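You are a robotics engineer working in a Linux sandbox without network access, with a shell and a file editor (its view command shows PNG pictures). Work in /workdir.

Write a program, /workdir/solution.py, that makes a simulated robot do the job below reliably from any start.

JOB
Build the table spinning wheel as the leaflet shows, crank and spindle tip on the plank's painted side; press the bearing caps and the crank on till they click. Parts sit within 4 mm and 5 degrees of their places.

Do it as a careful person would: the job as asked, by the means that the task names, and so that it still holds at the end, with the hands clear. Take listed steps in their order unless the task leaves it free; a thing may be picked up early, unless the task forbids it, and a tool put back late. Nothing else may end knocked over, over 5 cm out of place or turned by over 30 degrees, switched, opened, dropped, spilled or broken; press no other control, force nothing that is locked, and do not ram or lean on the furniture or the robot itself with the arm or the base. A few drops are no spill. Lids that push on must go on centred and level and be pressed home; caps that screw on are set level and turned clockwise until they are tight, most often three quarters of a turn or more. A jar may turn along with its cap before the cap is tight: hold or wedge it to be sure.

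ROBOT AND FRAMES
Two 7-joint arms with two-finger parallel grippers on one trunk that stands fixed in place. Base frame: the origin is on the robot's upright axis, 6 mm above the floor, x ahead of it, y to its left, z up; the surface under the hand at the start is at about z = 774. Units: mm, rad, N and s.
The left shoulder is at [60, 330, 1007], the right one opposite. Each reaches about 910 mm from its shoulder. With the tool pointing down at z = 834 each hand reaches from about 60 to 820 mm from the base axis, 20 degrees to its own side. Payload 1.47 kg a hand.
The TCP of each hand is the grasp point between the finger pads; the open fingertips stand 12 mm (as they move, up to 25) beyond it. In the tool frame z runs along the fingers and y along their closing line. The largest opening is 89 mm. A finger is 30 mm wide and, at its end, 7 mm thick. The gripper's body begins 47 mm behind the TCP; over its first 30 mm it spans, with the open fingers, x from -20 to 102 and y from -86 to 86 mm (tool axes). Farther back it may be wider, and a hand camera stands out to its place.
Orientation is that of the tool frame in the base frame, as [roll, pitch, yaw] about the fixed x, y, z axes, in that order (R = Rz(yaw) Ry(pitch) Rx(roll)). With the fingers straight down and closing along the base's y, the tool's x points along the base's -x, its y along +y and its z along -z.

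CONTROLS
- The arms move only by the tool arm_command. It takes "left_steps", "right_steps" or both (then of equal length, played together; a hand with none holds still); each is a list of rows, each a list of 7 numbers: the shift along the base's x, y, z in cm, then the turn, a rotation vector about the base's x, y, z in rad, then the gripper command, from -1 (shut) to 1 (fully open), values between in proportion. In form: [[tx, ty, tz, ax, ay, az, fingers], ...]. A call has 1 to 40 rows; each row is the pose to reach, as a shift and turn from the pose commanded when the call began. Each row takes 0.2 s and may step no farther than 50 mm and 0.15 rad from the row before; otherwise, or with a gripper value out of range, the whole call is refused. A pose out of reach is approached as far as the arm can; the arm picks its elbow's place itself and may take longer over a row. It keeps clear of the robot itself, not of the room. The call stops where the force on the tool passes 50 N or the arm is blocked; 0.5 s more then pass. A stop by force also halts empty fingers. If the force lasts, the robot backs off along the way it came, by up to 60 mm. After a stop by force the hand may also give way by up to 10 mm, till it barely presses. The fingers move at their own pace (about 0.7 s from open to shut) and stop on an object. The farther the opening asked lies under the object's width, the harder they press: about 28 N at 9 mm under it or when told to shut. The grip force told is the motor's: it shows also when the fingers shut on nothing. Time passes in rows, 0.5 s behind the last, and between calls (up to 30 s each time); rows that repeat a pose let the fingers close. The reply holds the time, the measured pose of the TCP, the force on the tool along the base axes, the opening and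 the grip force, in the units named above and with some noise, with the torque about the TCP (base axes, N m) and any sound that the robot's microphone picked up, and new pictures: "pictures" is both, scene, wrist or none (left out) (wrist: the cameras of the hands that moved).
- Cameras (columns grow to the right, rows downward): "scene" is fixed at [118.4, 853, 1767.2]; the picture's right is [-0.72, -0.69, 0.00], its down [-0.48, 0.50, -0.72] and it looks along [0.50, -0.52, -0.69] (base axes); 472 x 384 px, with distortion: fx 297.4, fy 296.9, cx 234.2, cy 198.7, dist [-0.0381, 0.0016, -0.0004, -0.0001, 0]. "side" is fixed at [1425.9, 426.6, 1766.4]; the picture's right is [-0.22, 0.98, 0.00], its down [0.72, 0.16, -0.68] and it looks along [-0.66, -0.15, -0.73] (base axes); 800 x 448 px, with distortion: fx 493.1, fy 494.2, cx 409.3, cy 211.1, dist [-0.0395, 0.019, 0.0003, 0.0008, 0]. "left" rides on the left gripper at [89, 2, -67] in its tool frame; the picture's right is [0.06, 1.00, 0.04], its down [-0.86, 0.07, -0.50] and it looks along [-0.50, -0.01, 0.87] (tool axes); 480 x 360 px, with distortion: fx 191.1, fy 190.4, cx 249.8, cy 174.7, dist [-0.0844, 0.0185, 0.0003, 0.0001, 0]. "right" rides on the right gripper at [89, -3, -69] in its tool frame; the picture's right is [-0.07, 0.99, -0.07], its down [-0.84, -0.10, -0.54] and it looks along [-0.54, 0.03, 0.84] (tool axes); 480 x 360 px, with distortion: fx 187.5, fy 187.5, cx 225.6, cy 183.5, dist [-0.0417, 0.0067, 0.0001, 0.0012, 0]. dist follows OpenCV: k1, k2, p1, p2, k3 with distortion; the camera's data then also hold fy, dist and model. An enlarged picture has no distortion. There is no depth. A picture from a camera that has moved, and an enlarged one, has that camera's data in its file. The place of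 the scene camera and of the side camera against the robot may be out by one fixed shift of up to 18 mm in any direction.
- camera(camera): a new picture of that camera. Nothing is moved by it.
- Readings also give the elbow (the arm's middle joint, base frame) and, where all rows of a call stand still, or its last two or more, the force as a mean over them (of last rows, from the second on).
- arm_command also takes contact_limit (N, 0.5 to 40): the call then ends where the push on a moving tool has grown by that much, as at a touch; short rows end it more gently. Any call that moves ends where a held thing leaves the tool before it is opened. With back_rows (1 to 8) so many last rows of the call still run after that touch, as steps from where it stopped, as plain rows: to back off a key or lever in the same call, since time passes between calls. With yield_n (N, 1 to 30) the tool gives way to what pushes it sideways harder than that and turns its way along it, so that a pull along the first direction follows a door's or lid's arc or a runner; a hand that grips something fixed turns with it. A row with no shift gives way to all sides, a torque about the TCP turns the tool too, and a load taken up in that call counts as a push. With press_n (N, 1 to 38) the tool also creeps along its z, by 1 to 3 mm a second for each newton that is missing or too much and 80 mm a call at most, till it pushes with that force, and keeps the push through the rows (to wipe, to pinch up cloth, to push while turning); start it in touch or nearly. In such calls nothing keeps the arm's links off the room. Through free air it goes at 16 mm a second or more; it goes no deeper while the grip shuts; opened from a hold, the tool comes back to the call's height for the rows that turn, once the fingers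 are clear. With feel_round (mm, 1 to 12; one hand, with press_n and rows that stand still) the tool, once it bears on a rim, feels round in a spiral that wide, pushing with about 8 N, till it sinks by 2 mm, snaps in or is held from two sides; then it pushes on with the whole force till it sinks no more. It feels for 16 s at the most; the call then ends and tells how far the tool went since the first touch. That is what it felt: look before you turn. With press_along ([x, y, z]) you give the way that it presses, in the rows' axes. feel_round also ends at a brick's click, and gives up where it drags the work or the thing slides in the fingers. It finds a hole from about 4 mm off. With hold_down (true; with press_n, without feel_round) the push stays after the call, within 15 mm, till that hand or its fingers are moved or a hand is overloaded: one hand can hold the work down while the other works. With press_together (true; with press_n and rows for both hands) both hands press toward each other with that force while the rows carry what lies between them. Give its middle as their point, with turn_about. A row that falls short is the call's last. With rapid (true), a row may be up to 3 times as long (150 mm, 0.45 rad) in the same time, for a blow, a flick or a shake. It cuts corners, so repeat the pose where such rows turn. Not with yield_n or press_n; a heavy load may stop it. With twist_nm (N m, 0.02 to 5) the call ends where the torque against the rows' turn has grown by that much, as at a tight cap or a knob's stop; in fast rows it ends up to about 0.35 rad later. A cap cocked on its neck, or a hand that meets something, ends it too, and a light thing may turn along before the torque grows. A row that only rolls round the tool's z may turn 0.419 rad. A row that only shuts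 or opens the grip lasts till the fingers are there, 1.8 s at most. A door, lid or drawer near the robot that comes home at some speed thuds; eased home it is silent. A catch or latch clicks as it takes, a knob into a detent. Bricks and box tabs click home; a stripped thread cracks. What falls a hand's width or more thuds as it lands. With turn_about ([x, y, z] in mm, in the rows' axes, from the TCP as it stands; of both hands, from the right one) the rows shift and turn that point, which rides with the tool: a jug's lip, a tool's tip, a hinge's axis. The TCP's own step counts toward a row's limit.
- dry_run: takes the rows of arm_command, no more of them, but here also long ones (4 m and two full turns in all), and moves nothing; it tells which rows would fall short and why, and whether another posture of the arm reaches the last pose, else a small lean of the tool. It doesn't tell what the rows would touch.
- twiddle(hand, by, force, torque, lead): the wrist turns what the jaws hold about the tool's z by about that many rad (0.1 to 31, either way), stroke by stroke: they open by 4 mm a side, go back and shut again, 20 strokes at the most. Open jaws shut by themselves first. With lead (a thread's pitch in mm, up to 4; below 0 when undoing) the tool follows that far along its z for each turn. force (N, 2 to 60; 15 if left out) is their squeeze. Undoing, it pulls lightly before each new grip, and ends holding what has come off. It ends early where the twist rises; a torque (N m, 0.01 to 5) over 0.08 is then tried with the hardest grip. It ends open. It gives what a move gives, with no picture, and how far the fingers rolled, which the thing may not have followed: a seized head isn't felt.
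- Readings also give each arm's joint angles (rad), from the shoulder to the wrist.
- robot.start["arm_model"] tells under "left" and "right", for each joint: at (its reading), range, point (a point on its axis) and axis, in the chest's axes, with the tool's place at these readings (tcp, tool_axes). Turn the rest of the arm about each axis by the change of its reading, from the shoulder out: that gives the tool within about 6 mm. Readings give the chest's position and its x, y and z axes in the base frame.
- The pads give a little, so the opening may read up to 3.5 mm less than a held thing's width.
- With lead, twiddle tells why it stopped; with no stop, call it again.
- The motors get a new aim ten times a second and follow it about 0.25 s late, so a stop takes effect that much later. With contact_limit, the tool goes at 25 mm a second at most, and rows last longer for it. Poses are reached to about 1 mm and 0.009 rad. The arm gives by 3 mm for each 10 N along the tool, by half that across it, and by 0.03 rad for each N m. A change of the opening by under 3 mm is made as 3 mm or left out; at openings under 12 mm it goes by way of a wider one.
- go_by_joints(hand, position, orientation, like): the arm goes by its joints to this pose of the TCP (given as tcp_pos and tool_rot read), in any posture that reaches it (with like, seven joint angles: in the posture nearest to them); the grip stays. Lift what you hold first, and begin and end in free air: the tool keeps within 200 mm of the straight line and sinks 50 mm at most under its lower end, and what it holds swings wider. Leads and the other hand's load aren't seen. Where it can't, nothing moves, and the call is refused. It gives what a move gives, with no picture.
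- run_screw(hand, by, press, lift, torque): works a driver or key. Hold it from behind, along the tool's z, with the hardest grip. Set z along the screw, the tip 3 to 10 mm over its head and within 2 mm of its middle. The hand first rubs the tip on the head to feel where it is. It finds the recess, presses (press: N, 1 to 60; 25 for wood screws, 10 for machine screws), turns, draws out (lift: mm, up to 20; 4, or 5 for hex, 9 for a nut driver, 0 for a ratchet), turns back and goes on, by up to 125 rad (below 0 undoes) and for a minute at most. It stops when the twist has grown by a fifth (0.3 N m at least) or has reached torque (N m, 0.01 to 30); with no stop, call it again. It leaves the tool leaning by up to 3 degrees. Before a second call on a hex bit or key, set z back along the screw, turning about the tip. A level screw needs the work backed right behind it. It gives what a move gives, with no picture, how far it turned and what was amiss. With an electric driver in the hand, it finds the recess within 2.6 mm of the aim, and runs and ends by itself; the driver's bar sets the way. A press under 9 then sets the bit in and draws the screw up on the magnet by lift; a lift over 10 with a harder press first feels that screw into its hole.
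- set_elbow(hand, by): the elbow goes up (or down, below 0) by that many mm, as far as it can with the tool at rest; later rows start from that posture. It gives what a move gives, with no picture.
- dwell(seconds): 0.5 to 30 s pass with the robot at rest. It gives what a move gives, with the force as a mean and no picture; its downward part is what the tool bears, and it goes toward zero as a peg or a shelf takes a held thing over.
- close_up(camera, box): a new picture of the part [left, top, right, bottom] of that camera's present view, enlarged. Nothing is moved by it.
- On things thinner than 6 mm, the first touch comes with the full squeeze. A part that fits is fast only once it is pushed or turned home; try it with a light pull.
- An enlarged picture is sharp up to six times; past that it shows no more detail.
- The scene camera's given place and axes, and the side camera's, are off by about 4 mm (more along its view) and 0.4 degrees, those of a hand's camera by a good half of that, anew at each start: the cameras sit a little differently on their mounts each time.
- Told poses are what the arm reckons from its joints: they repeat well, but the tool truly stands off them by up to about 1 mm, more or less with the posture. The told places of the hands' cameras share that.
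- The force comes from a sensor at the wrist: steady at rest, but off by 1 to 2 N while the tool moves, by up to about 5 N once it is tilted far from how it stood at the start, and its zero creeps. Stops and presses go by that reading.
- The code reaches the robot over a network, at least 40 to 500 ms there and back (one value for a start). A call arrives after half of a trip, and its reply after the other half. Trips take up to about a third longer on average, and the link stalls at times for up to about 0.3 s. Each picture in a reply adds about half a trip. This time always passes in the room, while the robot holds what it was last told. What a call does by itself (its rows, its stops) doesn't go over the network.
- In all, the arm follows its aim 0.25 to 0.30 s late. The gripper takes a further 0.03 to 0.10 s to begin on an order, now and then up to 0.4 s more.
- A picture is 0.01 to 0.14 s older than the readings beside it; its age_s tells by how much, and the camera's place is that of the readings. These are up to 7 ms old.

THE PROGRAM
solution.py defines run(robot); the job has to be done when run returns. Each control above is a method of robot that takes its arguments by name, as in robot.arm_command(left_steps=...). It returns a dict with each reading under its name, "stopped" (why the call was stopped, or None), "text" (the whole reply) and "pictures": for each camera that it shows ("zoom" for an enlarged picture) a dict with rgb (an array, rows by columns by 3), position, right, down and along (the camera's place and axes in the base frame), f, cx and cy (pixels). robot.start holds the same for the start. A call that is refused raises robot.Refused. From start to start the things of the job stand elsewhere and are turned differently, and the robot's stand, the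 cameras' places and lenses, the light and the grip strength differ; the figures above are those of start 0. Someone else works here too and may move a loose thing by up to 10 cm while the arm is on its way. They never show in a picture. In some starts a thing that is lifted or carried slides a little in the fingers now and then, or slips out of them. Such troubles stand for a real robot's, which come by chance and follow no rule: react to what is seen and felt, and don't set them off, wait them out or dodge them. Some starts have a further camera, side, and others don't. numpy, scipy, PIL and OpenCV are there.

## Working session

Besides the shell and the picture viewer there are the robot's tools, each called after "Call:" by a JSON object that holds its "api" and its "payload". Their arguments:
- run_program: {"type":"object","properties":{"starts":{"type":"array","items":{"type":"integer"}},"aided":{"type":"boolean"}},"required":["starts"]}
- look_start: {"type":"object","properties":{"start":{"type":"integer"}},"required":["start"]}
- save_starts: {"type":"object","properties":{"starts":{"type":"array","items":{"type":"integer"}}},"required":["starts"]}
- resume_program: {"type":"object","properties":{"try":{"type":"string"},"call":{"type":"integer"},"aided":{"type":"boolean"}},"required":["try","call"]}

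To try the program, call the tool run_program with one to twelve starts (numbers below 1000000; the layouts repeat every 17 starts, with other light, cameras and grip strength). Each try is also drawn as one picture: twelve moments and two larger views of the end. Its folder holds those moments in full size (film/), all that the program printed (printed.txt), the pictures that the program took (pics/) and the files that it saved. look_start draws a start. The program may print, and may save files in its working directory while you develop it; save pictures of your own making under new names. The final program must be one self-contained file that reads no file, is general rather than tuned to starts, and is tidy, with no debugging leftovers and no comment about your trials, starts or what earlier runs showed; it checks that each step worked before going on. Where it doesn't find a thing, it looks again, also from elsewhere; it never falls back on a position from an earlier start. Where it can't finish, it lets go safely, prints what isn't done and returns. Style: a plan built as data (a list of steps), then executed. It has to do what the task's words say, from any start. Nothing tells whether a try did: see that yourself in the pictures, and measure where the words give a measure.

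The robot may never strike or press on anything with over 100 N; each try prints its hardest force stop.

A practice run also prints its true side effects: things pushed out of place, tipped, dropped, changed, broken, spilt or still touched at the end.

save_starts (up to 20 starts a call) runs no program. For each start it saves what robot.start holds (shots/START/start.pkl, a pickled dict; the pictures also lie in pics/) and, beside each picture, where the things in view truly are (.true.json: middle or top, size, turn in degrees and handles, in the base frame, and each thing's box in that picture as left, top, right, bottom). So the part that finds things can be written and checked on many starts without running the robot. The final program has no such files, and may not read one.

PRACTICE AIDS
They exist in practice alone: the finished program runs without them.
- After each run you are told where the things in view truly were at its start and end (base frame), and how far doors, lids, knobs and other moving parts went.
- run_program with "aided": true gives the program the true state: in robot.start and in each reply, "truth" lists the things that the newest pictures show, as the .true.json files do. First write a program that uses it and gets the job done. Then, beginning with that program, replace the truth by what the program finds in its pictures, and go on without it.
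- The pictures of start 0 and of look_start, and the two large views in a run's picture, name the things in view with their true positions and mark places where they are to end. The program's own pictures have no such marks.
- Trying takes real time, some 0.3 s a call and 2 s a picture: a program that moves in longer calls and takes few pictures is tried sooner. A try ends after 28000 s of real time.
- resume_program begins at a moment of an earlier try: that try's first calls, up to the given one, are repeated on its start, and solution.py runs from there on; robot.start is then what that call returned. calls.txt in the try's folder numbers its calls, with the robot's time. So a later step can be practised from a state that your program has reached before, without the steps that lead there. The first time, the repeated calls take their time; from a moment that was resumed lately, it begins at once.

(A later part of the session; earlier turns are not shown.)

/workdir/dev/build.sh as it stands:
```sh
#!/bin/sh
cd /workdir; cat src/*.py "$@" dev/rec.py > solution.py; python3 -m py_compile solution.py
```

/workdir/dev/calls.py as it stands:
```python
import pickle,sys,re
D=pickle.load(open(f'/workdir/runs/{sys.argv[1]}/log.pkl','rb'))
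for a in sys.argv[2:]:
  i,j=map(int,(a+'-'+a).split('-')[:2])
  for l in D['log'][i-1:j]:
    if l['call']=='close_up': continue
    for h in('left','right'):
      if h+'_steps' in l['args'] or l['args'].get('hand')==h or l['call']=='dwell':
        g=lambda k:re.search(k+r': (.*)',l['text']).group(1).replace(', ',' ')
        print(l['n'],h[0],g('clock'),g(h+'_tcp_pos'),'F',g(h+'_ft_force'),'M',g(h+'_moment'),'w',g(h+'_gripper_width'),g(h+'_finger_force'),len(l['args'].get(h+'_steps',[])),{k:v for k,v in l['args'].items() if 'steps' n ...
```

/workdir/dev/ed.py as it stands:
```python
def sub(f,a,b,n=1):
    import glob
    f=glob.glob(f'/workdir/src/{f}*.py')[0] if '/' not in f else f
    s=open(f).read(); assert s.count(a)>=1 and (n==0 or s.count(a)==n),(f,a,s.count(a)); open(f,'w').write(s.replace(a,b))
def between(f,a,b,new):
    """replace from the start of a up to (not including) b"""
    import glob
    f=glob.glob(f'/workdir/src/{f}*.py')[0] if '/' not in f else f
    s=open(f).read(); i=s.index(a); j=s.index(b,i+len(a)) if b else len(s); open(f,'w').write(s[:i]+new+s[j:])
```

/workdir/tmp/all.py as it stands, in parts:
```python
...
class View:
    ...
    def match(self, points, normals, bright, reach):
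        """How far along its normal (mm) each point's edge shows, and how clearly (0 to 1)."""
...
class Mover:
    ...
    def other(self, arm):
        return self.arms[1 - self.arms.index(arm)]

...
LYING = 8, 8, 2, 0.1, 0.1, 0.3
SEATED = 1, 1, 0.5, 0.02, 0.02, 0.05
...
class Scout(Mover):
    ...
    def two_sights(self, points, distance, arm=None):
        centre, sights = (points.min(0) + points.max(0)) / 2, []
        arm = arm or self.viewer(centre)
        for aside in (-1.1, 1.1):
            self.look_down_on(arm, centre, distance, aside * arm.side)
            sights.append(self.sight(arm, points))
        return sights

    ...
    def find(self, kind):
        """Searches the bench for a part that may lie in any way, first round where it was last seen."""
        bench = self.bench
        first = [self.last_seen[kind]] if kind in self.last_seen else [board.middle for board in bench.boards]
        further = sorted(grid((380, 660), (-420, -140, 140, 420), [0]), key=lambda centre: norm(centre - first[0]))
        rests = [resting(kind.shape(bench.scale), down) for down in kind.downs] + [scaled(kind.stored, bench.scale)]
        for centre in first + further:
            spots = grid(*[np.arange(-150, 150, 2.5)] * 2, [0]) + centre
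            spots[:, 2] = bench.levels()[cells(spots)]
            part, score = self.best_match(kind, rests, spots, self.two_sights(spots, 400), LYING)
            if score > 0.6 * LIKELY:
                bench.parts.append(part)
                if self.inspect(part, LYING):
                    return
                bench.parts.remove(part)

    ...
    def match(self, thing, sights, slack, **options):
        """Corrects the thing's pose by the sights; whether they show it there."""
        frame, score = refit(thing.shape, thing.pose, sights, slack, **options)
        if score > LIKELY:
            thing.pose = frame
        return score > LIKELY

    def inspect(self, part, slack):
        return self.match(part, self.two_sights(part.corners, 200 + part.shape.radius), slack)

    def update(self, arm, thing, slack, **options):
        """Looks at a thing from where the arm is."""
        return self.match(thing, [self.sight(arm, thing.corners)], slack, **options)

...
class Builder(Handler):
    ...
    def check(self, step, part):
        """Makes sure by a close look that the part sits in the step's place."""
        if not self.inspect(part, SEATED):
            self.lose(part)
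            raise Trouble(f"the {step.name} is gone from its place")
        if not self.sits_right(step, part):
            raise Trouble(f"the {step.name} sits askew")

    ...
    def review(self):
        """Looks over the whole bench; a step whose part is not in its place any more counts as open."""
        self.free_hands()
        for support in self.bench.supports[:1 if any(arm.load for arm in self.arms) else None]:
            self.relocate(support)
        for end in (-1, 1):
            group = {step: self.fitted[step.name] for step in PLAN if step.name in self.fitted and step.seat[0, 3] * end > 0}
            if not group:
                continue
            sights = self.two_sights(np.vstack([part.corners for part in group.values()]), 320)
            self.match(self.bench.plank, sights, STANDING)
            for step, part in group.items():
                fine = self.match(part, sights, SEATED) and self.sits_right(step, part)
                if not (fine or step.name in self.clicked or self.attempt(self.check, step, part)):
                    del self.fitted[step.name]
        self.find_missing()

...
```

View /workdir/tmp/a.png

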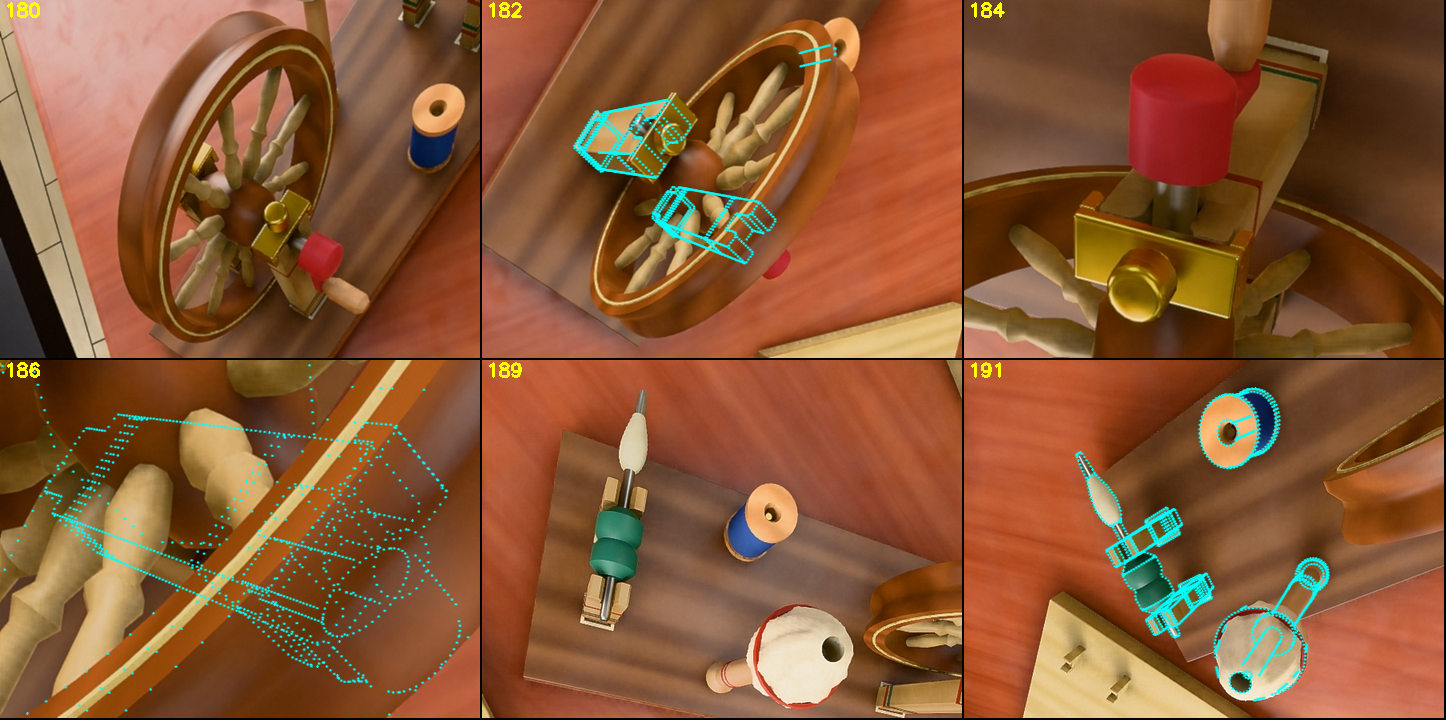

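```bash
cd /workdir && for r in 018_start7 018_start0 019_start0; do ls -l --time-style=full-iso runs/$r/pics | sed -n '2p;12p;$p' | cut -c30-; done; cat > tmp/e.py <<'EOF'
exec(open('dev/ed.py').read())
between('k_','    def inspect(self','    def update(self','''    def close_sights(self, part):
        return self.two_sights(part.corners, 200 + part.shape.radius)

    def match_seated(self, part, sights):
        """Like match; one of the sights is enough, since spokes may hide the part in the other."""
        return any(self.match(part, chosen, SEATED) for chosen in (sights, sights[:1], sights[1:]))

''')
sub('k_','if self.inspect(part, LYING):','if self.match(part, self.close_sights(part), LYING):')
sub('m_','if not self.inspect(part, SEATED):','if not self.match_seated(part, self.close_sights(part)):')
sub('m_','fine = self.match(part, sights, SEATED) and','fine = self.match_seated(part, sights) and')
EOF
python3 tmp/e.py && dev/build.sh
```

```text
75 1970-01-01 00:00:00.000000000 +0000 000_left.json
97 1970-01-01 00:00:00.000000000 +0000 008_zoom.json
01 1970-01-01 00:00:00.000000000 +0000 178_zoom.png
75 1970-01-01 00:00:00.000000000 +0000 000_left.json
98 1970-01-01 00:00:00.000000000 +0000 007_zoom.json
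66 1970-01-01 00:00:00.000000000 +0000 354_zoom.png
78 1970-01-01 00:00:00.000000000 +0000 329_left.json
93 1970-01-01 00:00:00.000000000 +0000 358_zoom.json
06 1970-01-01 00:00:00.000000000 +0000 528_zoom.png
```

Call:
{"api": "run_program", "payload": {"starts": [1,3,4,7,9,14], "aided": true}}

```text
start 1: the program ran to its end; ended at 1254 s after 558 calls; force stops 0; side effects: none; picture: runs/020_start1/film.png
truly, at the start (base frame, mm): spinning wheel plank middle [463.0, 94.0, 817.0], turned -24.0 degrees; tall post middle [587.0, 575.0, 855.0], turned 70.0 degrees; short post middle [520.0, -165.0, 828.0], turned 110.0 degrees; tall post middle [555.0, 487.0, 855.0], turned 70.0 degrees; short post middle [541.0, -227.0, 828.0], turned 110.0 degrees; spoked wheel middle [658.0, 499.0, 894.0], turned -110.0 degrees; green spindle middle [697.0, -250.0, 828.0], turned -70.0 degrees; distaff middle [697.0, -107.0, 868.0], turned 127.0 degrees; dressed wool cone middle [652.0, -204.0, 834.0], turned -103.0 degrees; blue yarn bobbin middle [605.0, -123.0, 828.0], turned 163.0 degrees; bearing cap middle [516.0, 579.0, 819.0], turned 69.0 degrees; bearing cap middle [485.0, 499.0, 819.0], turned 57.0 degrees; red crank middle [571.0, -273.0, 826.0], turned 135.0 degrees; spindle parts board middle [631.0, -200.0, 810.0], turned -70.0 degrees
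truly, at the end (base frame, mm): spinning wheel plank middle [463.0, 94.0, 817.0], turned -24.0 degrees; tall post middle [376.0, 95.0, 859.0], turned -24.0 degrees; short post middle [520.0, -165.0, 828.0], turned 110.0 degrees; tall post middle [404.0, 157.0, 859.0], turned -24.0 degrees; short post middle [541.0, -227.0, 828.0], turned 110.0 degrees; spoked wheel middle [387.0, 119.0, 913.0], turned -24.0 degrees; green spindle middle [697.0, -250.0, 828.0], turned -70.0 degrees; distaff middle [697.0, -107.0, 868.0], turned 127.0 degrees; dressed wool cone middle [652.0, -204.0, 834.0], turned -103.0 degrees; blue yarn bobbin middle [605.0, -123.0, 828.0], turned 163.0 degrees; bearing cap middle [376.0, 95.0, 928.0], turned 158.0 degrees; bearing cap middle [404.0, 157.0, 928.0], turned -24.0 degrees; red crank middle [270.0, -250.0, 795.0], turned 146.0 degrees; wheel parts board middle [606.0, 518.0, 842.0], turned -110.0 degrees; saffron mortar middle [587.0, 814.0, 820.0], turned -90.0 degrees; small green t-shirt middle [368.0, 896.0, 821.0], its own corners (two of the hem, then the upper outer ends) [[348.0, 848.0, 794.0], [353.0, 914.0, 793.0], [347.0, 982.0, 794.0], [405.0, 831.0, 794.0]], the middle of its top edge [383.0, 951.0, 814.0], 20% lying open
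truly, parts that move: pepper mill crank turns from 0 (shut) to 360 (open) degrees: 0 at the start, 0 to 0 on the way, 0 at the end

start 3: the program ran to its end; ended at 2683 s after 1138 calls; force stops 0; side effects: none; picture: runs/020_start3/film.png
truly, at the start (base frame, mm): spinning wheel plank middle [542.0, 63.0, 820.0], turned 123.0 degrees; tall post middle [715.0, 442.0, 860.0], turned 75.0 degrees; short post middle [570.0, -214.0, 831.0], turned 87.0 degrees; tall post middle [689.0, 347.0, 860.0], turned 75.0 degrees; short post middle [572.0, -283.0, 831.0], turned 97.0 degrees; spoked wheel middle [796.0, 369.0, 901.0], turned -105.0 degrees; green spindle middle [720.0, -358.0, 832.0], turned -89.0 degrees; distaff middle [767.0, -214.0, 874.0], turned -126.0 degrees; dressed wool cone middle [687.0, -263.0, 838.0], turned -18.0 degrees; blue yarn bobbin middle [640.0, -196.0, 832.0], turned 43.0 degrees; bearing cap middle [637.0, 445.0, 821.0], turned -39.0 degrees; bearing cap middle [636.0, 365.0, 821.0], turned -58.0 degrees; red crank middle [603.0, -348.0, 829.0], turned -13.0 degrees; spindle parts board middle [670.0, -285.0, 812.0], turned -89.0 degrees
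truly, at the end (base frame, mm): spinning wheel plank middle [541.0, 61.0, 820.0], turned 123.0 degrees; tall post middle [616.0, 11.0, 864.0], turned 123.0 degrees; short post middle [438.0, 171.0, 835.0], turned 123.0 degrees; tall post middle [557.0, -28.0, 864.0], turned -57.0 degrees; short post middle [481.0, 199.0, 835.0], turned 123.0 degrees; spoked wheel middle [595.0, -4.0, 921.0], turned 123.0 degrees; green spindle middle [478.0, 197.0, 865.0], turned 123.0 degrees; distaff middle [468.0, 83.0, 877.0], turned -93.0 degrees; dressed wool cone middle [468.0, 83.0, 941.0], turned 11.0 degrees; blue yarn bobbin middle [550.0, 137.0, 836.0], turned 90.0 degrees; bearing cap middle [616.0, 11.0, 937.0], turned -57.0 degrees; bearing cap middle [557.0, -28.0, 937.0], turned -56.0 degrees; red crank middle [649.0, 32.0, 902.0], turned 123.0 degrees; small green t-shirt middle [512.0, 772.0, 822.0], its own corners (two of the hem, then the upper outer ends) [[487.0, 726.0, 795.0], [499.0, 791.0, 794.0], [500.0, 859.0, 794.0], [543.0, 703.0, 794.0]], the middle of its top edge [532.0, 825.0, 815.0], 20% lying open; small wicker basket middle [507.0, 771.0, 825.0], turned -96.0 degrees; saffron mortar middle [722.0, 669.0, 821.0], turned -96.0 degrees
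truly, parts that move: pepper mill crank turns from 0 (shut) to 360 (open) degrees: 0 at the start, 0 to 0 on the way, 0 at the end

start 4: the program ran to its end; ended at 1062 s after 533 calls; force stops 0; side effects: none; picture: runs/020_start4/film.png
truly, at the start (base frame, mm): spinning wheel plank middle [661.0, 78.0, 801.0], turned -147.0 degrees; tall post middle [638.0, 445.0, 839.0], turned 95.0 degrees; short post middle [616.0, -118.0, 812.0], turned 85.0 degrees; tall post middle [646.0, 352.0, 839.0], turned 96.0 degrees; short post middle [609.0, -183.0, 812.0], turned 90.0 degrees; spoked wheel middle [735.0, 406.0, 877.0], turned -85.0 degrees; green spindle middle [741.0, -270.0, 812.0], turned -95.0 degrees; distaff middle [801.0, -140.0, 852.0], turned 38.0 degrees; dressed wool cone middle [733.0, -221.0, 818.0], turned 177.0 degrees; blue yarn bobbin middle [677.0, -107.0, 812.0], turned -105.0 degrees; bearing cap middle [572.0, 431.0, 802.0], turned 25.0 degrees; bearing cap middle [575.0, 321.0, 802.0], turned -82.0 degrees; red crank middle [596.0, -273.0, 809.0], turned -175.0 degrees; spindle parts board middle [702.0, -196.0, 793.0], turned -95.0 degrees
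truly, at the end (base frame, mm): spinning wheel plank middle [619.0, 79.0, 801.0], turned -147.0 degrees; tall post middle [667.0, 150.0, 843.0], turned 33.0 degrees; short post middle [514.0, -17.0, 815.0], turned -147.0 degrees; tall post middle [704.0, 94.0, 843.0], turned 33.0 degrees; short post middle [488.0, 23.0, 815.0], turned -147.0 degrees; spoked wheel middle [681.0, 129.0, 897.0], turned -147.0 degrees; green spindle middle [491.0, 20.0, 844.0], turned -147.0 degrees; distaff middle [597.0, 9.0, 855.0], turned -3.0 degrees; dressed wool cone middle [596.0, 9.0, 916.0], turned 138.0 degrees; blue yarn bobbin middle [546.0, 87.0, 816.0], turned 33.0 degrees; bearing cap middle [667.0, 150.0, 912.0], turned 33.0 degrees; bearing cap middle [704.0, 94.0, 912.0], turned -148.0 degrees; red crank middle [648.0, 180.0, 879.0], turned -147.0 degrees; small green t-shirt middle [393.0, 796.0, 805.0], its own corners (two of the hem, then the upper outer ends) [[376.0, 747.0, 777.0], [377.0, 813.0, 777.0], [368.0, 880.0, 777.0], [434.0, 733.0, 777.0]], the middle of its top edge [405.0, 852.0, 798.0], 20% lying open; saffron mortar middle [617.0, 727.0, 804.0], turned -87.0 degrees; small wicker basket middle [388.0, 795.0, 807.0], turned -87.0 degrees
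truly, parts that move: pepper mill crank turns from 0 (shut) to 360 (open) degrees: 0 at the start, 0 to 0 on the way, 0 at the end

start 7: the program ran to its end; ended at 973 s after 439 calls; force stops 0; side effects: sw cap0 is still touched; picture: runs/020_start7/film.png
truly, at the start (base frame, mm): spinning wheel plank middle [484.0, 149.0, 807.0], turned 158.0 degrees; tall post middle [610.0, 486.0, 846.0], turned 93.0 degrees; short post middle [508.0, -141.0, 818.0], turned -98.0 degrees; tall post middle [615.0, 390.0, 846.0], turned 93.0 degrees; short post middle [502.0, -207.0, 818.0], turned 85.0 degrees; spoked wheel middle [707.0, 443.0, 885.0], turned -87.0 degrees; green spindle middle [637.0, -295.0, 818.0], turned -95.0 degrees; distaff middle [697.0, -161.0, 858.0], turned -19.0 degrees; dressed wool cone middle [629.0, -199.0, 824.0], turned -99.0 degrees; blue yarn bobbin middle [598.0, -155.0, 818.0], turned 161.0 degrees; bearing cap middle [546.0, 503.0, 808.0], turned 165.0 degrees; bearing cap middle [537.0, 397.0, 808.0], turned 85.0 degrees; red crank middle [501.0, -269.0, 815.0], turned 79.0 degrees; spindle parts board middle [597.0, -220.0, 799.0], turned -95.0 degrees; wheel parts board middle [650.0, 440.0, 832.0], turned -87.0 degrees
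truly, at the end (base frame, mm): spinning wheel plank middle [484.0, 149.0, 807.0], turned 158.0 degrees; tall post middle [572.0, 151.0, 849.0], turned -22.0 degrees; short post middle [508.0, -141.0, 818.0], turned -98.0 degrees; tall post middle [546.0, 88.0, 849.0], turned -22.0 degrees; short post middle [502.0, -207.0, 818.0], turned 85.0 degrees; spoked wheel middle [561.0, 126.0, 905.0], turned 158.0 degrees; green spindle middle [637.0, -295.0, 818.0], turned -95.0 degrees; distaff middle [697.0, -161.0, 858.0], turned -19.0 degrees; dressed wool cone middle [629.0, -199.0, 824.0], turned -99.0 degrees; blue yarn bobbin middle [598.0, -155.0, 818.0], turned 161.0 degrees; bearing cap middle [489.0, 132.0, 1132.0], turned 157.0 degrees; bearing cap middle [546.0, 88.0, 920.0], turned 159.0 degrees; red crank middle [501.0, -269.0, 815.0], turned 79.0 degrees
truly, parts that move: pepper mill crank turns from 0 (shut) to 360 (open) degrees: 0 at the start, 0 to 0 on the way, 0 at the end

start 9: the program ran to its end; ended at 1024 s after 513 calls; force stops 0; side effects: none; picture: runs/020_start9/film.png
truly, at the start (base frame, mm): spinning wheel plank middle [626.0, -100.0, 811.0], turned 98.0 degrees; tall post middle [577.0, -413.0, 852.0], turned 83.0 degrees; short post middle [611.0, 337.0, 822.0], turned -100.0 degrees; tall post middle [566.0, -511.0, 852.0], turned 83.0 degrees; short post middle [598.0, 269.0, 823.0], turned -11.0 degrees; spoked wheel middle [669.0, -473.0, 892.0], turned -97.0 degrees; green spindle middle [728.0, 164.0, 823.0], turned -101.0 degrees; distaff middle [804.0, 296.0, 865.0], turned 53.0 degrees; dressed wool cone middle [735.0, 264.0, 829.0], turned -171.0 degrees; blue yarn bobbin middle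 [696.0, 331.0, 823.0], turned -97.0 degrees; bearing cap middle [512.0, -425.0, 813.0], turned 33.0 degrees; bearing cap middle [504.0, -493.0, 813.0], turned -177.0 degrees; red crank middle [587.0, 204.0, 820.0], turned -163.0 degrees; small green t-shirt middle [468.0, 660.0, 813.0], its own corners (two of the hem, then the upper outer ends) [[443.0, 614.0, 786.0], [455.0, 679.0, 785.0], [456.0, 747.0, 786.0], [498.0, 591.0, 786.0]], the middle of its top edge [488.0, 713.0, 806.0], 20% lying open; small wicker basket middle [462.0, 659.0, 816.0], turned -96.0 degrees; pomegranate half middle [693.0, 746.0, 801.0], turned 60.0 degrees
truly, at the end (base frame, mm): spinning wheel plank middle [626.0, -100.0, 811.0], turned 98.0 degrees; tall post middle [602.0, -187.0, 855.0], turned -82.0 degrees; short post middle [611.0, 337.0, 822.0], turned -100.0 degrees; tall post middle [673.0, -178.0, 856.0], turned -82.0 degrees; short post middle [598.0, 269.0, 823.0], turned -11.0 degrees; spoked wheel middle [644.0, -182.0, 913.0], turned 98.0 degrees; green spindle middle [728.0, 164.0, 823.0], turned -101.0 degrees; distaff middle [804.0, 296.0, 865.0], turned 53.0 degrees; dressed wool cone middle [735.0, 264.0, 829.0], turned -171.0 degrees; blue yarn bobbin middle [696.0, 331.0, 823.0], turned -97.0 degrees; bearing cap middle [632.0, -406.0, 808.0], turned -165.0 degrees; bearing cap middle [602.0, -187.0, 928.0], turned -82.0 degrees; red crank middle [587.0, 204.0, 820.0], turned -163.0 degrees; small green t-shirt middle [468.0, 660.0, 813.0], its own corners (two of the hem, then the upper outer ends) [[443.0, 614.0, 786.0], [455.0, 679.0, 785.0], [456.0, 747.0, 786.0], [498.0, 591.0, 786.0]], the middle of its top edge [488.0, 713.0, 806.0], 20% lying open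; small wicker basket middle [462.0, 659.0, 816.0], turned -96.0 degrees; saffron mortar middle [677.0, 556.0, 812.0], turned -96.0 degrees
truly, parts that move: pepper mill crank turns from 0 (shut) to 360 (open) degrees: 0 at the start, 0 to 0 on the way, 0 at the end

start 14: the program ran to its end; ended at 2211 s after 781 calls; force stops 0; side effects: none; picture: runs/020_start14/film.png
truly, at the start (base frame, mm): spinning wheel plank middle [510.0, 129.0, 819.0], turned 120.0 degrees; tall post middle [636.0, 518.0, 858.0], turned 99.0 degrees; short post middle [512.0, -160.0, 830.0], turned 98.0 degrees; tall post middle [651.0, 425.0, 858.0], turned 99.0 degrees; short post middle [521.0, -225.0, 830.0], turned 97.0 degrees; spoked wheel middle [736.0, 486.0, 897.0], turned -81.0 degrees; green spindle middle [671.0, -281.0, 831.0], turned -82.0 degrees; distaff middle [700.0, -138.0, 871.0], turned 141.0 degrees; dressed wool cone middle [659.0, -229.0, 837.0], turned -150.0 degrees; blue yarn bobbin middle [567.0, -161.0, 831.0], turned -93.0 degrees; bearing cap middle [584.0, 495.0, 821.0], turned 81.0 degrees; bearing cap middle [578.0, 408.0, 821.0], turned -121.0 degrees; red crank middle [530.0, -305.0, 828.0], turned 80.0 degrees; spindle parts board middle [615.0, -217.0, 812.0], turned -82.0 degrees
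truly, at the end (base frame, mm): spinning wheel plank middle [510.0, 129.0, 819.0], turned 120.0 degrees; tall post middle [580.0, 77.0, 862.0], turned -60.0 degrees; short post middle [512.0, -160.0, 830.0], turned 98.0 degrees; tall post middle [521.0, 42.0, 862.0], turned -59.0 degrees; short post middle [521.0, -225.0, 830.0], turned 97.0 degrees; spoked wheel middle [742.0, 471.0, 897.0], turned -74.0 degrees; green spindle middle [671.0, -281.0, 831.0], turned -82.0 degrees; distaff middle [700.0, -138.0, 871.0], turned 141.0 degrees; dressed wool cone middle [659.0, -229.0, 837.0], turned -150.0 degrees; blue yarn bobbin middle [567.0, -161.0, 831.0], turned -93.0 degrees; bearing cap middle [596.0, 464.0, 821.0], turned 87.0 degrees; bearing cap middle [596.0, 380.0, 821.0], turned -117.0 degrees; red crank middle [530.0, -305.0, 828.0], turned 80.0 degrees; saffron mortar middle [638.0, 785.0, 822.0], turned -92.0 degrees; small green t-shirt middle [421.0, 874.0, 823.0], its own corners (two of the hem, then the upper outer ends) [[399.0, 827.0, 796.0], [407.0, 892.0, 795.0], [403.0, 960.0, 795.0], [456.0, 807.0, 795.0]], the middle of its top edge [438.0, 928.0, 816.0], 20% lying open; small wicker basket middle [416.0, 873.0, 826.0], turned -92.0 degrees
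truly, parts that move: pepper mill crank turns from 0 (shut) to 360 (open) degrees: 0 at the start, 0 to 0 on the way, 0 at the end
```

```bash
cd /workdir; cat > dev/t.sh <<'EOF'
#!/bin/sh
# troubles only
for d in "$@"; do echo "--- $d"; grep -E '^== |Trouble|Not done|built|FIND|SLIDE|WRONG|refused|out of reach|heard: [^s]|handover|Error|left the|blocked|passed' /workdir/runs/$d/printed.txt | awk '/^== /{h=$0;next}{if(h)printf "%s | ",h;h="";print}' | cut -c1-230; done
EOF
chmod +x dev/t.sh; dev/t.sh 020_start1 020_start4 020_start7 020_start9
```

```text
--- 020_start1
== #220 t=443 front cap | Trouble: the left hand has no free way
== #275 t=554 crank | Trouble: the crank was not seen in the fingers
== #297 review | Trouble: the crank was not seen in the fingers
== #320 review | Trouble: the crank was not seen in the fingers
== #367 t=763 crank | Trouble: the crank is not where it was
== #369 review |   #385 FIND crank [542.1  59.9 843.7]
== #417 t=880 crank | Trouble: the crank does not go in
== #448 review | Trouble: the crank does not go in
== #478 review |    #487 heard: thud | stopped in row 14 (right hand): the held thing left the tool [0.3, -0.9, -0.5]
Trouble: the crank left the fingers
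== #487 review |   #502 FIND crank [ 405.7 -199.7 1150.6]
== #512 t=1147 crank | Trouble: no hand can take the crank
== #527 t=1185 crank | Trouble: no hand can take the crank
== #541 t=1216 crank | Trouble: no hand can take the crank
== #541 review | Not done: crank, rear short post, front short post, spindle, distaff, wool cone, bobbin
--- 020_start4
== #133 t=288 rear cap |   SLIDE [-45.   0.   0.   0.   0.  -0.]
== #266 t=544 crank | Trouble: the crank does not go in
== #511 review | The spinning wheel is built.
--- 020_start7
== #131 t=243 rear cap | Trouble: the rear cap is gone from its place
== #161 review |   #175 FIND bearing cap [547.8  87.4 922. ]
== #243 t=548 rear cap | Trouble: the rear cap does not go in
== #264 review |   #274 FIND bearing cap [547.8  87.4 922. ]
Trouble: the rear cap does not go in
== #298 review | Trouble: the rear cap does not go in
== #335 t=766 rear cap | Trouble: the rear cap does not go in
== #357 review | Trouble: the rear cap does not go in
== #374 review | Trouble: the rear cap does not go in
== #393 review | Trouble: there is no room to set the bearing cap down
== #404 review | Trouble: there is no room to set the bearing cap down
== #413 review | Trouble: there is no room to set the bearing cap down
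== #422 review | Trouble: there is no room to set the bearing cap down
Trouble: there is no room to set the bearing cap down
Trouble: there is no room to set the bearing cap down
Not done: rear cap, front cap, crank, rear short post, front short post, spindle, distaff, wool cone, bobbin
--- 020_start9
== #135 t=280 rear cap | Trouble: the rear cap does not go in
== #156 review | Trouble: the rear cap does not go in
== #175 review | Trouble: the rear cap does not go in
== #216 t=450 rear cap |    #230 stopped in row 5 (right hand): the held thing left the tool [0.0, -0.3, -0.1]
Trouble: the bearing cap left the fingers
== #230 review |   #244 FIND bearing cap [ 656.5 -389.   879.2]
== #299 t=590 front cap | Trouble: no grips take the bearing cap to its place
== #313 t=617 front cap | Trouble: no grips take the bearing cap to its place
== #313 review |   off front tall post [ 3.1 -2.6 -0.6] [-1.8 -3.5  0.3] WRONG
== #331 t=653 front cap | Trouble: no grips take the bearing cap to its place
== #345 t=680 front cap | Trouble: no grips take the bearing cap to its place
== #360 t=711 front cap | Trouble: no grips take the bearing cap to its place
== #374 t=739 front cap | Trouble: no grips take the bearing cap to its place
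== #374 review |   off front tall post [ 3.  -2.5 -1.2] [-1.4 -3.   0. ] WRONG
== #392 t=777 front cap | Trouble: no grips take the bearing cap to its place
== #406 t=807 front cap | Trouble: no grips take the bearing cap to its place
== #406 review |   off front tall post [ 3.2 -2.5 -1.2] [-1.5 -3.1 -0.2] WRONG
== #425 t=846 front cap | Trouble: no grips take the bearing cap to its place
== #439 t=873 front cap | Trouble: no grips take the bearing cap to its place
== #453 t=901 front cap | Trouble: no grips take the bearing cap to its place
== #467 t=929 front cap | Trouble: no grips take the bearing cap to its place
== #482 t=959 front cap | Trouble: no grips take the bearing cap to its place
== #496 t=988 front cap | Trouble: no grips take the bearing cap to its place
== #496 review | Not done: front cap, crank, rear short post, front short post, spindle, distaff, wool cone, bobbin
```

```bash
cd /workdir && dev/t.sh 020_start3 020_start14 | uniq | head -90
```

```text
--- 020_start3
== #106 t=227 wheel | Trouble: the wheel is stuck
== #151 review |   SLIDE [ 4.9  3.9  0.   0.  -0.   0.6]
== #166 t=392 wheel | Trouble: the wheel is not where it was
== #169 review |   #184 FIND wheel [800.4 374.9 908. ]
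== #193 t=486 wheel | Trouble: the wheel is stuck
== #254 t=653 wheel |    #286 left hand out of reach, approached as far as the arm can: row 4 (row 4: the arm is stretched; short by 3.0 mm and 0.017 rad) [0.1, 0.9, -1.7]
   #287 left hand out of reach, approached as far as the arm can: row 1 (row 1: the arm is stretched; short by 2.0 mm and 0.052 rad) [0.6, 0.6, -1.6]
   #288 left hand out of reach, approached as far as the arm can: row 1 (row 1: the arm is stretched; short by 2.0 mm and 0.052 rad) [1.2, 0.9, -1.5]
   #289 left hand out of reach, approached as far as the arm can: row 1 (row 1: the arm is stretched; short by 2.0 mm and 0.052 rad) [2.5, 1.4, -1.2]
   #290 left hand out of reach, approached as far as the arm can: row 3 (row 3: the arm is stretched; short by 6.0 mm and 0.07 rad) [1.8, 1.6, -2.4]
   #291 left hand out of reach, approached as far as the arm can: row 1 (row 1: the arm is stretched; short by 2.0 mm and 0.052 rad) [3.1, 2.1, -0.9]
   #292 left hand out of reach, approached as far as the arm can: row 1 (row 1: the arm is stretched; short by 1.0 mm and 0.052 rad) [3.4, 2.2, -0.1]
   #294 left hand out of reach, approached as far as the arm can: row 1 (row 1: the arm is stretched; short by 2.0 mm and 0.07 rad) [3.3, 1.7, -1.6]
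   #295 left hand out of reach, approached as far as the arm can: row 3 (row 3: the arm is stretched; short by 6.0 mm and 0.07 rad) [2.7, 0.3, 0.7]
   #297 left hand out of reach, approached as far as the arm can: row 1 (row 1: the arm is stretched; short by 1.0 mm and 0.07 rad) [2.4, 0.0, -1.7]
   #298 left hand out of reach, approached as far as the arm can: row 1 (row 1: the arm is stretched; short by 2.0 mm and 0.052 rad) [2.5, -0.7, -0.9]
   #299 left hand out of reach, approached as far as the arm can: row 1 (row 1: the arm is stretched; short by 2.0 mm and 0.052 rad) [4.2, -0.1, -0.9]
Trouble: the wheel is stuck
== #319 t=803 wheel | Trouble: the wheel is not where it was
== #323 review |   #338 FIND wheel [788.3 373.9 917.2]
== #347 t=897 wheel |    #362 left hand out of reach, approached as far as the arm can: row 3 (row 3: the arm is stretched; short by 3.0 mm and 0.035 rad) [0.4, 0.7, -1.5]
   #366 left hand out of reach, approached as far as the arm can: row 3 (row 3: the arm is stretched; short by 5.0 mm and 0.052 rad) [0.5, 0.9, -1.7]
   #367 left hand out of reach, approached as far as the arm can: row 1 (row 1: the arm is stretched; short by 1.0 mm and 0.052 rad) [0.5, 0.9, -1.5]
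   #368 left hand out of reach, approached as far as the arm can: row 1 (row 1: the arm is stretched; short by 1.0 mm and 0.052 rad) [2.2, 0.9, -1.1]
   #369 left hand out of reach, approached as far as the arm can: row 1 (row 1: the arm is stretched; short by 1.0 mm and 0.052 rad) [3.3, 1.8, -1.0]
   #370 left hand out of reach, approached as far as the arm can: row 3 (row 3: the arm is stretched; short by 6.0 mm and 0.07 rad) [2.3, 0.5, -1.9]
   #371 left hand out of reach, approached as far as the arm can: row 1 (row 1: the arm is stretched; short by 1.0 mm and 0.052 rad) [2.9, 1.7, -1.6]
   #372 left hand out of reach, approached as far as the arm can: row 1 (row 1: the arm is stretched; short by 1.0 mm and 0.052 rad) [3.8, 1.7, -1.1]
   #373 left hand out of reach, approached as far as the arm can: row 1 (row 1: the arm is stretched; short by 1.0 mm and 0.052 rad) [4.4, 1.9, -0.5]
   #374 left hand out of reach, approached as far as the arm can: row 3 (row 3: the arm is stretched; short by 6.0 mm and 0.07 rad) [3.3, 1.2, 0.0]
   #375 left hand out of reach, approached as far as the arm can: row 1 (row 1: the arm is stretched; short by 1.0 mm and 0.052 rad) [3.7, 1.4, 0.6]
   #377 left hand out of reach, approached as far as the arm can: row 1 (row 1: the arm is stretched; short by 2.0 mm and 0.07 rad) [3.6, 0.8, -1.7]
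   #378 left hand out of reach, approached as far as the arm can: row 1 (row 1: the arm is stretched; short by 1.0 mm and 0.052 rad) [3.5, 1.0, -2.2]
   #379 left hand out of reach, approached as far as the arm can: row 3 (row 3: the arm is stretched; short by 6.0 mm and 0.07 rad) [2.9, 0.2, 0.1]
   #380 left hand out of reach, approached as far as the arm can: row 1 (row 1: the arm is stretched; short by 1.0 mm and 0.052 rad) [2.5, 0.7, -0.6]
   #381 left hand out of reach, approached as far as the arm can: row 1 (row 1: the arm is stretched; short by 2.0 mm and 0.052 rad) [4.3, 1.4, -1.4]
   #382 left hand out of reach, approached as far as the arm can: row 1 (row 1: the arm is stretched; short by 1.0 mm and 0.052 rad) [3.2, 0.8, -0.1]
   #383 left hand out of reach, approached as far as the arm can: row 3 (row 3: the arm is stretched; short by 6.0 mm and 0.07 rad) [1.8, 1.0, 0.9]
   #385 left hand out of reach, approached as far as the arm can: row 1 (row 1: the arm is stretched; short by 1.0 mm and 0.07 rad) [1.8, -0.1, -1.9]
   #386 left hand out of reach, approached as far as the arm can: row 1 (row 1: the arm is stretched; short by 1.0 mm and 0.052 rad) [3.1, 0.8, -1.3]
   #387 left hand out of reach, approached as far as the arm can: row 1 (row 1: the arm is stretched; short by 1.0 mm and 0.052 rad) [3.4, 0.5, -0.8]
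   #388 left hand out of reach, approached as far as the arm can: row 3 (row 3: the arm is stretched; short by 6.0 mm and 0.07 rad) [2.5, 0.1, -0.7]
   #389 left hand out of reach, approached as far as the arm can: row 1 (row 1: the arm is stretched; short by 1.0 mm and 0.052 rad) [3.4, 1.6, -1.0]
   #390 left hand out of reach, approached as far as the arm can: row 1 (row 1: the arm is stretched; short by 2.0 mm and 0.052 rad) [4.9, 2.2, -0.1]
   #391 left hand out of reach, approached as far as the arm can: row 1 (row 1: the arm is stretched; short by 1.0 mm and 0.052 rad) [4.5, 1.2, 1.0]
Trouble: the wheel is stuck
== #395 review |   SLIDE [-16.1  -1.4   0.    0.    0.   -0.1]
== #412 t=1013 wheel | Trouble: the wheel is not where it was
== #415 review |   #430 FIND wheel [760.1 372.3 911.8]
== #439 t=1104 wheel |    #461 left hand out of reach, approached as far as the arm can: row 4 (row 4: the arm is stretched; short by 3.0 mm and 0.017 rad) [1.0, 1.1, -1.5]
   #462 left hand out of reach, approached as far as the arm can: row 1 (row 1: the arm is stretched; short by 1.0 mm and 0.052 rad) [1.2, 1.6, -2.0]
   #463 left hand out of reach, approached as far as the arm can: row 1 (row 1: the arm is stretched; short by 1.0 mm and 0.052 rad) [1.9, 2.7, -1.7]
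   #464 left hand out of reach, approached as far as the arm can: row 1 (row 1: the arm is stretched; short by 1.0 mm and 0.052 rad) [3.5, 1.8, -2.2]
   #465 left hand out of reach, approached as far as the arm can: row 3 (row 3: the arm is stretched; short by 6.0 mm and 0.07 rad) [1.5, 0.9, -1.5]
   #466 left hand out of reach, approached as far as the arm can: row 1 (row 1: the arm is stretched; short by 1.0 mm and 0.052 rad) [1.3, 0.6, -1.3]
   #467 left hand out of reach, approached as far as the arm can: row 1 (row 1: the arm is stretched; short by 1.0 mm and 0.052 rad) [0.8, 1.6, -1.6]
   #468 left hand out of reach, approached as far as the arm can: row 1 (row 1: the arm is stretched; short by 1.0 mm and 0.052 rad) [3.1, 1.2, -0.5]
   #469 left hand out of reach, approached as far as the arm can: row 3 (row 3: the arm is stretched; short by 6.0 mm and 0.07 rad) [2.8, 2.0, -0.5]
   #470 left hand out of reach, approached as far as the arm can: row 5 (row 5: the arm is stretched; short by 1.0 mm and 0.052 rad) [0.0, -1.9, -0.3]
   #472 left hand out of reach, approached as far as the arm can: row 1 (row 1: the arm is stretched; short by 2.0 mm and 0.07 rad) [1.7, 0.7, -1.9]
   #473 left hand out of reach, approached as far as the arm can: row 1 (row 1: the arm is stretched; short by 1.0 mm and 0.052 rad) [1.2, 0.6, -0.9]
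   #474 left hand out of reach, approached as far as the arm can: row 3 (row 3: the arm is stretched; short by 6.0 mm and 0.07 rad) [1.9, 0.9, 0.3]
   #476 left hand out of reach, approached as far as the arm can: row 1 (row 1: the arm is stretched; short by 1.0 mm and 0.07 rad) [2.3, -0.1, -1.6]
   #477 left hand out of reach, approached as far as the arm can: row 1 (row 1: the arm is stretched; short by 1.0 mm and 0.052 rad) [3.1, -0.8, -1.5]
   #478 left hand out of reach, approached as far as the arm can: row 1 (row 1: the arm is stretched; short by 1.0 mm and 0.052 rad) [4.3, -0.2, -0.8]
   #479 left hand out of reach, approached as far as the arm can: row 3 (row 3: the arm is stretched; short by 6.0 mm and 0.07 rad) [2.3, 0.4, -0.8]
   #480 left hand out of reach, approached as far as the arm can: row 1 (row 1: the arm is stretched; short by 2.0 mm and 0.052 rad) [3.6, 0.6, 0.1]
   #482 left hand out of reach, approached as far as the arm can: row 1 (row 1: the arm is stretched; short by 1.0 mm and 0.07 rad) [1.8, -0.1, -2.5]
   #483 left hand out of reach, approached as far as the arm can: row 1 (row 1: the arm is stretched; short by 1.0 mm and 0.052 rad) [1.9, -0.1, -1.0]
Trouble: the wheel is stuck
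== #486 review |   SLIDE [-8.   4.1  0.   0.   0.   0.6]
== #503 t=1228 wheel | Trouble: the wheel has moved
== #521 t=1272 wheel | Trouble: the wheel is stuck
== #582 t=1445 wheel |    #596 left hand out of reach, approached as far as the arm can: row 3 (row 3: the arm is stretched; short by 3.0 mm and 0.035 rad) [0.3, 1.1, -1.7]
   #600 left hand out of reach, approached as far as the arm can: row 3 (row 3: the arm is stretched; short by 5.0 mm and 0.052 rad) [-0.1, 1.2, -0.7]
   #601 left hand out of reach, approached as far as the arm can: row 1 (row 1: the arm is stretched; short by 1.0 mm and 0.052 rad) [0.8, 2.1, -1.2]
   #602 left hand out of reach, approached as far as the arm can: row 1 (row 1: the arm is stretched; short by 1.0 mm and 0.052 rad) [1.1, 1.8, -1.1]
   #603 left hand out of reach, approached as far as the arm can: row 1 (row 1: the arm is stretched; short by 1.0 mm and 0.052 rad) [1.8, 2.0, -1.0]
   #604 left hand out of reach, approached as far as the arm can: row 3 (row 3: the arm is stretched; short by 6.0 mm and 0.07 rad) [1.2, 2.1, 1.1]
   #606 left hand out of reach, approached as far as the arm can: row 1 (row 1: the arm is stretched; short by 0.0 mm and 0.07 rad) [0.6, 1.2, -1.2]
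   #607 left hand out of reach, approached as far as the arm can: row 1 (row 1: the arm is stretched; short by 1.0 mm and 0.052 rad) [1.9, 1.0, -0.6]
   #608 left hand out of reach, approached as far as the arm can: row 1 (row 1: the arm is stretched; short by 1.0 mm and 0.052 rad) [3.4, 1.9, -0.6]
   #609 left hand out of reach, approached as far as the arm can: row 3 (row 3: the arm is stretched; short by 6.0 mm and 0.07 rad) [2.4, 1.5, -1.1]
   #610 left hand out of reach, approached as far as the arm can: row 1 (row 1: the arm is stretched; short by 1.0 mm and 0.052 rad) [2.7, 1.7, 0.7]
   #612 left hand out of reach, approached as far as the arm can: row 1 (row 1: the arm is stretched; short by 1.0 mm and 0.07 rad) [2.1, 0.3, -1.1]
   #613 left hand out of reach, approached as far as the arm can: row 1 (row 1: the arm is stretched; short by 1.0 mm and 0.052 rad) [3.0, -0.2, -1.6]
   #614 left hand out of reach, approached as far as the arm can: row 3 (row 3: the arm is stretched; short by 6.0 mm and 0.07 rad) [2.5, 0.2, 0.0]
   #616 left hand out of reach, approached as far as the arm can: row 1 (row 1: the arm is stretched; short by 1.0 mm and 0.07 rad) [2.8, -0.1, -1.1]
   #617 left hand out of reach, approached as far as the arm can: row 1 (row 1: the arm is stretched; short by 1.0 mm and 0.052 rad) [4.1, -0.2, -0.8]
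```

```bash
cd /workdir && sed -i 's/|out of reach//' dev/t.sh && cat > dev/r.sh <<'EOF'
#!/bin/sh
# r.sh run from to : printed lines between two call numbers
awk -v a=$2 -v b=$3 '{if(match($0,/#[0-9]+/))n=substr($0,RSTART+1,RLENGTH-1)+0; if(n>=a&&n<=b&&$0!~/^ *$/)print}' /workdir/runs/$1/printed.txt | sed 's/stopped in row/row/; s/ hand): F changed by as much as was asked/) touch/; s/  */ /g' | cut -c1-200
EOF
chmod +x dev/r.sh; dev/r.sh 020_start3 106 120; python3 dev/calls.py 020_start3 111-122;  dev/t.sh 020_start14 | head -8; dev/r.sh 020_start14 104 125 | head -8;  python3 dev/calls.py 020_start14 112-122
```

```text
 #106 see tall post 0.78 d[-0.8 0.1 -0.7] r[-0.4 0.1 -0.3] err [-0.8 2. -0.3]
 off front tall post [ 0.3 0.2 -0.7] [ 0.2 -0.2 -0.3] 
== #106 t=227 wheel
 pick left lean [30, 30] open 60
 #108 see wheel 0.56 d[0.9 1.1 0. ] r[-0. -0. 0.2] err [-0.1 1.3 -1.8]
 #115 see HELD wheel 0.45 d[-0.1 -0.1 0.2] r[ 0.3 0.1 -0.1] err [2.4 0.5 0.7]
111 l 237.7 [792.4 360.8 1019.4] F [0.3 0.6 0.3] M [-0.1 0.04 0.0] w 60.0 0.1 3 
112 l 239.0 [791.6 359.4 1018.8] F [0.2 0.7 0.5] M [-0.13 0.04 -0.01] w 60.0 0.0 3 
113 l 241.2 [793.9 361.8 984.0] F [0.1 0.8 0.6] M [-0.15 0.02 -0.01] w 60.0 0.1 2 {'contact_limit': 5.0}
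114 l 242.8 [793.4 361.7 985.0] F [0.7 0.9 3.1] M [0.01 0.11 -0.02] w 24.0 27.9 2 
116 l 244.7 [794.0 361.9 986.3] F [0.2 0.9 -1.6] M [-0.17 0.04 -0.01] w 23.5 28.1 2 
117 l 248.1 [793.5 361.7 987.8] F [0.5 0.6 -1.2] M [-0.14 0.1 0.02] w 23.5 27.7 13 
118 l 251.5 [793.3 361.8 987.8] F [0.3 0.7 -1.4] M [-0.15 0.08 0.01] w 23.5 27.7 13 
119 l 254.8 [793.4 362.3 989.6] F [0.9 2.6 3.5] M [0.12 0.15 -0.06] w 23.5 27.3 13 
120 l 256.0 [793.5 361.9 989.7] F [0.5 3.1 -1.3] M [0.08 0.07 -0.05] w 23.5 27.5 2 
121 l 259.6 [794.1 361.4 991.6] F [1.2 1.3 -1.4] M [-0.07 0.08 0.01] w 23.5 28.3 13 
122 l 263.0 [793.9 361.5 992.0] F [0.4 0.4 -1.5] M [-0.11 0.07 0.01] w 23.5 27.3 13 
--- 020_start14
== #106 t=238 wheel | Trouble: the wheel is stuck
== #150 review |   SLIDE [ 3.3 -0.8  0.  -0.  -0.   0.6]
== #164 t=407 wheel | Trouble: the wheel is stuck
== #222 t=576 wheel | Trouble: the wheel is stuck
== #265 review |   SLIDE [ 4.1 -2.9  0.   0.   0.   1.1]
== #280 t=742 wheel | Trouble: the wheel is stuck
== #325 review |   SLIDE [ 4.  -4.6  0.   0.   0.   1.3]
 #106 see tall post 0.67 d[-0.2 0. -0.4] r[ 0.4 0. -0.2] err [-0.1 0.5 0.5]
 off front tall post [ 0. -0. -0.4] [-0.1 -0.5 -0.1] 
== #106 t=238 wheel
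 pick left lean [6, 0] open 59
 #108 see wheel 0.57 d[ 0.5 0.4 -0. ] r[ 0. -0.1 0.4] err [-0.3 0.8 -0.6]
 #115 see HELD wheel 0.55 d[ 0.1 -0.2 0.8] r[ 1.5 1. -1.2] err [1.3 1.6 1.4]
112 l 251.0 [734.3 486.5 1009.6] F [0.3 0.4 -0.5] M [-0.04 0.03 -0.01] w 58.8 0.1 3 
113 l 253.0 [735.0 486.5 983.2] F [0.1 0.1 -0.3] M [-0.01 0.0 -0.01] w 58.8 0.0 2 {'contact_limit': 5.0}
114 l 254.6 [735.1 486.6 983.7] F [0.2 0.2 2.2] M [-0.04 0.13 -0.01] w 23.2 27.9 2 
116 l 256.4 [735.3 487.4 985.4] F [0.1 0.3 -2.2] M [-0.05 0.01 -0.01] w 22.8 28.2 2 
117 l 259.7 [735.3 486.7 986.0] F [0.1 0.1 -2.2] M [-0.01 0.02 -0.01] w 22.4 27.3 13 
118 l 263.1 [735.7 486.9 986.2] F [0.1 -0.1 -2.2] M [0.01 0.01 -0.01] w 22.4 27.4 13 
119 l 266.7 [735.0 487.1 986.1] F [-0.2 0.0 -2.5] M [0.01 -0.03 -0.01] w 22.4 27.7 13 
120 l 270.7 [735.2 486.9 986.1] F [0.2 0.0 -1.9] M [0.01 0.03 -0.01] w 22.4 28.1 13 
121 l 274.0 [735.8 487.0 986.4] F [0.4 -0.1 -2.1] M [-0.04 0.04 0.0] w 22.4 28.2 13 
122 l 277.4 [735.1 487.1 986.2] F [0.1 0.3 -2.2] M [-0.04 0.01 -0.01] w 22.4 27.3 13 
```

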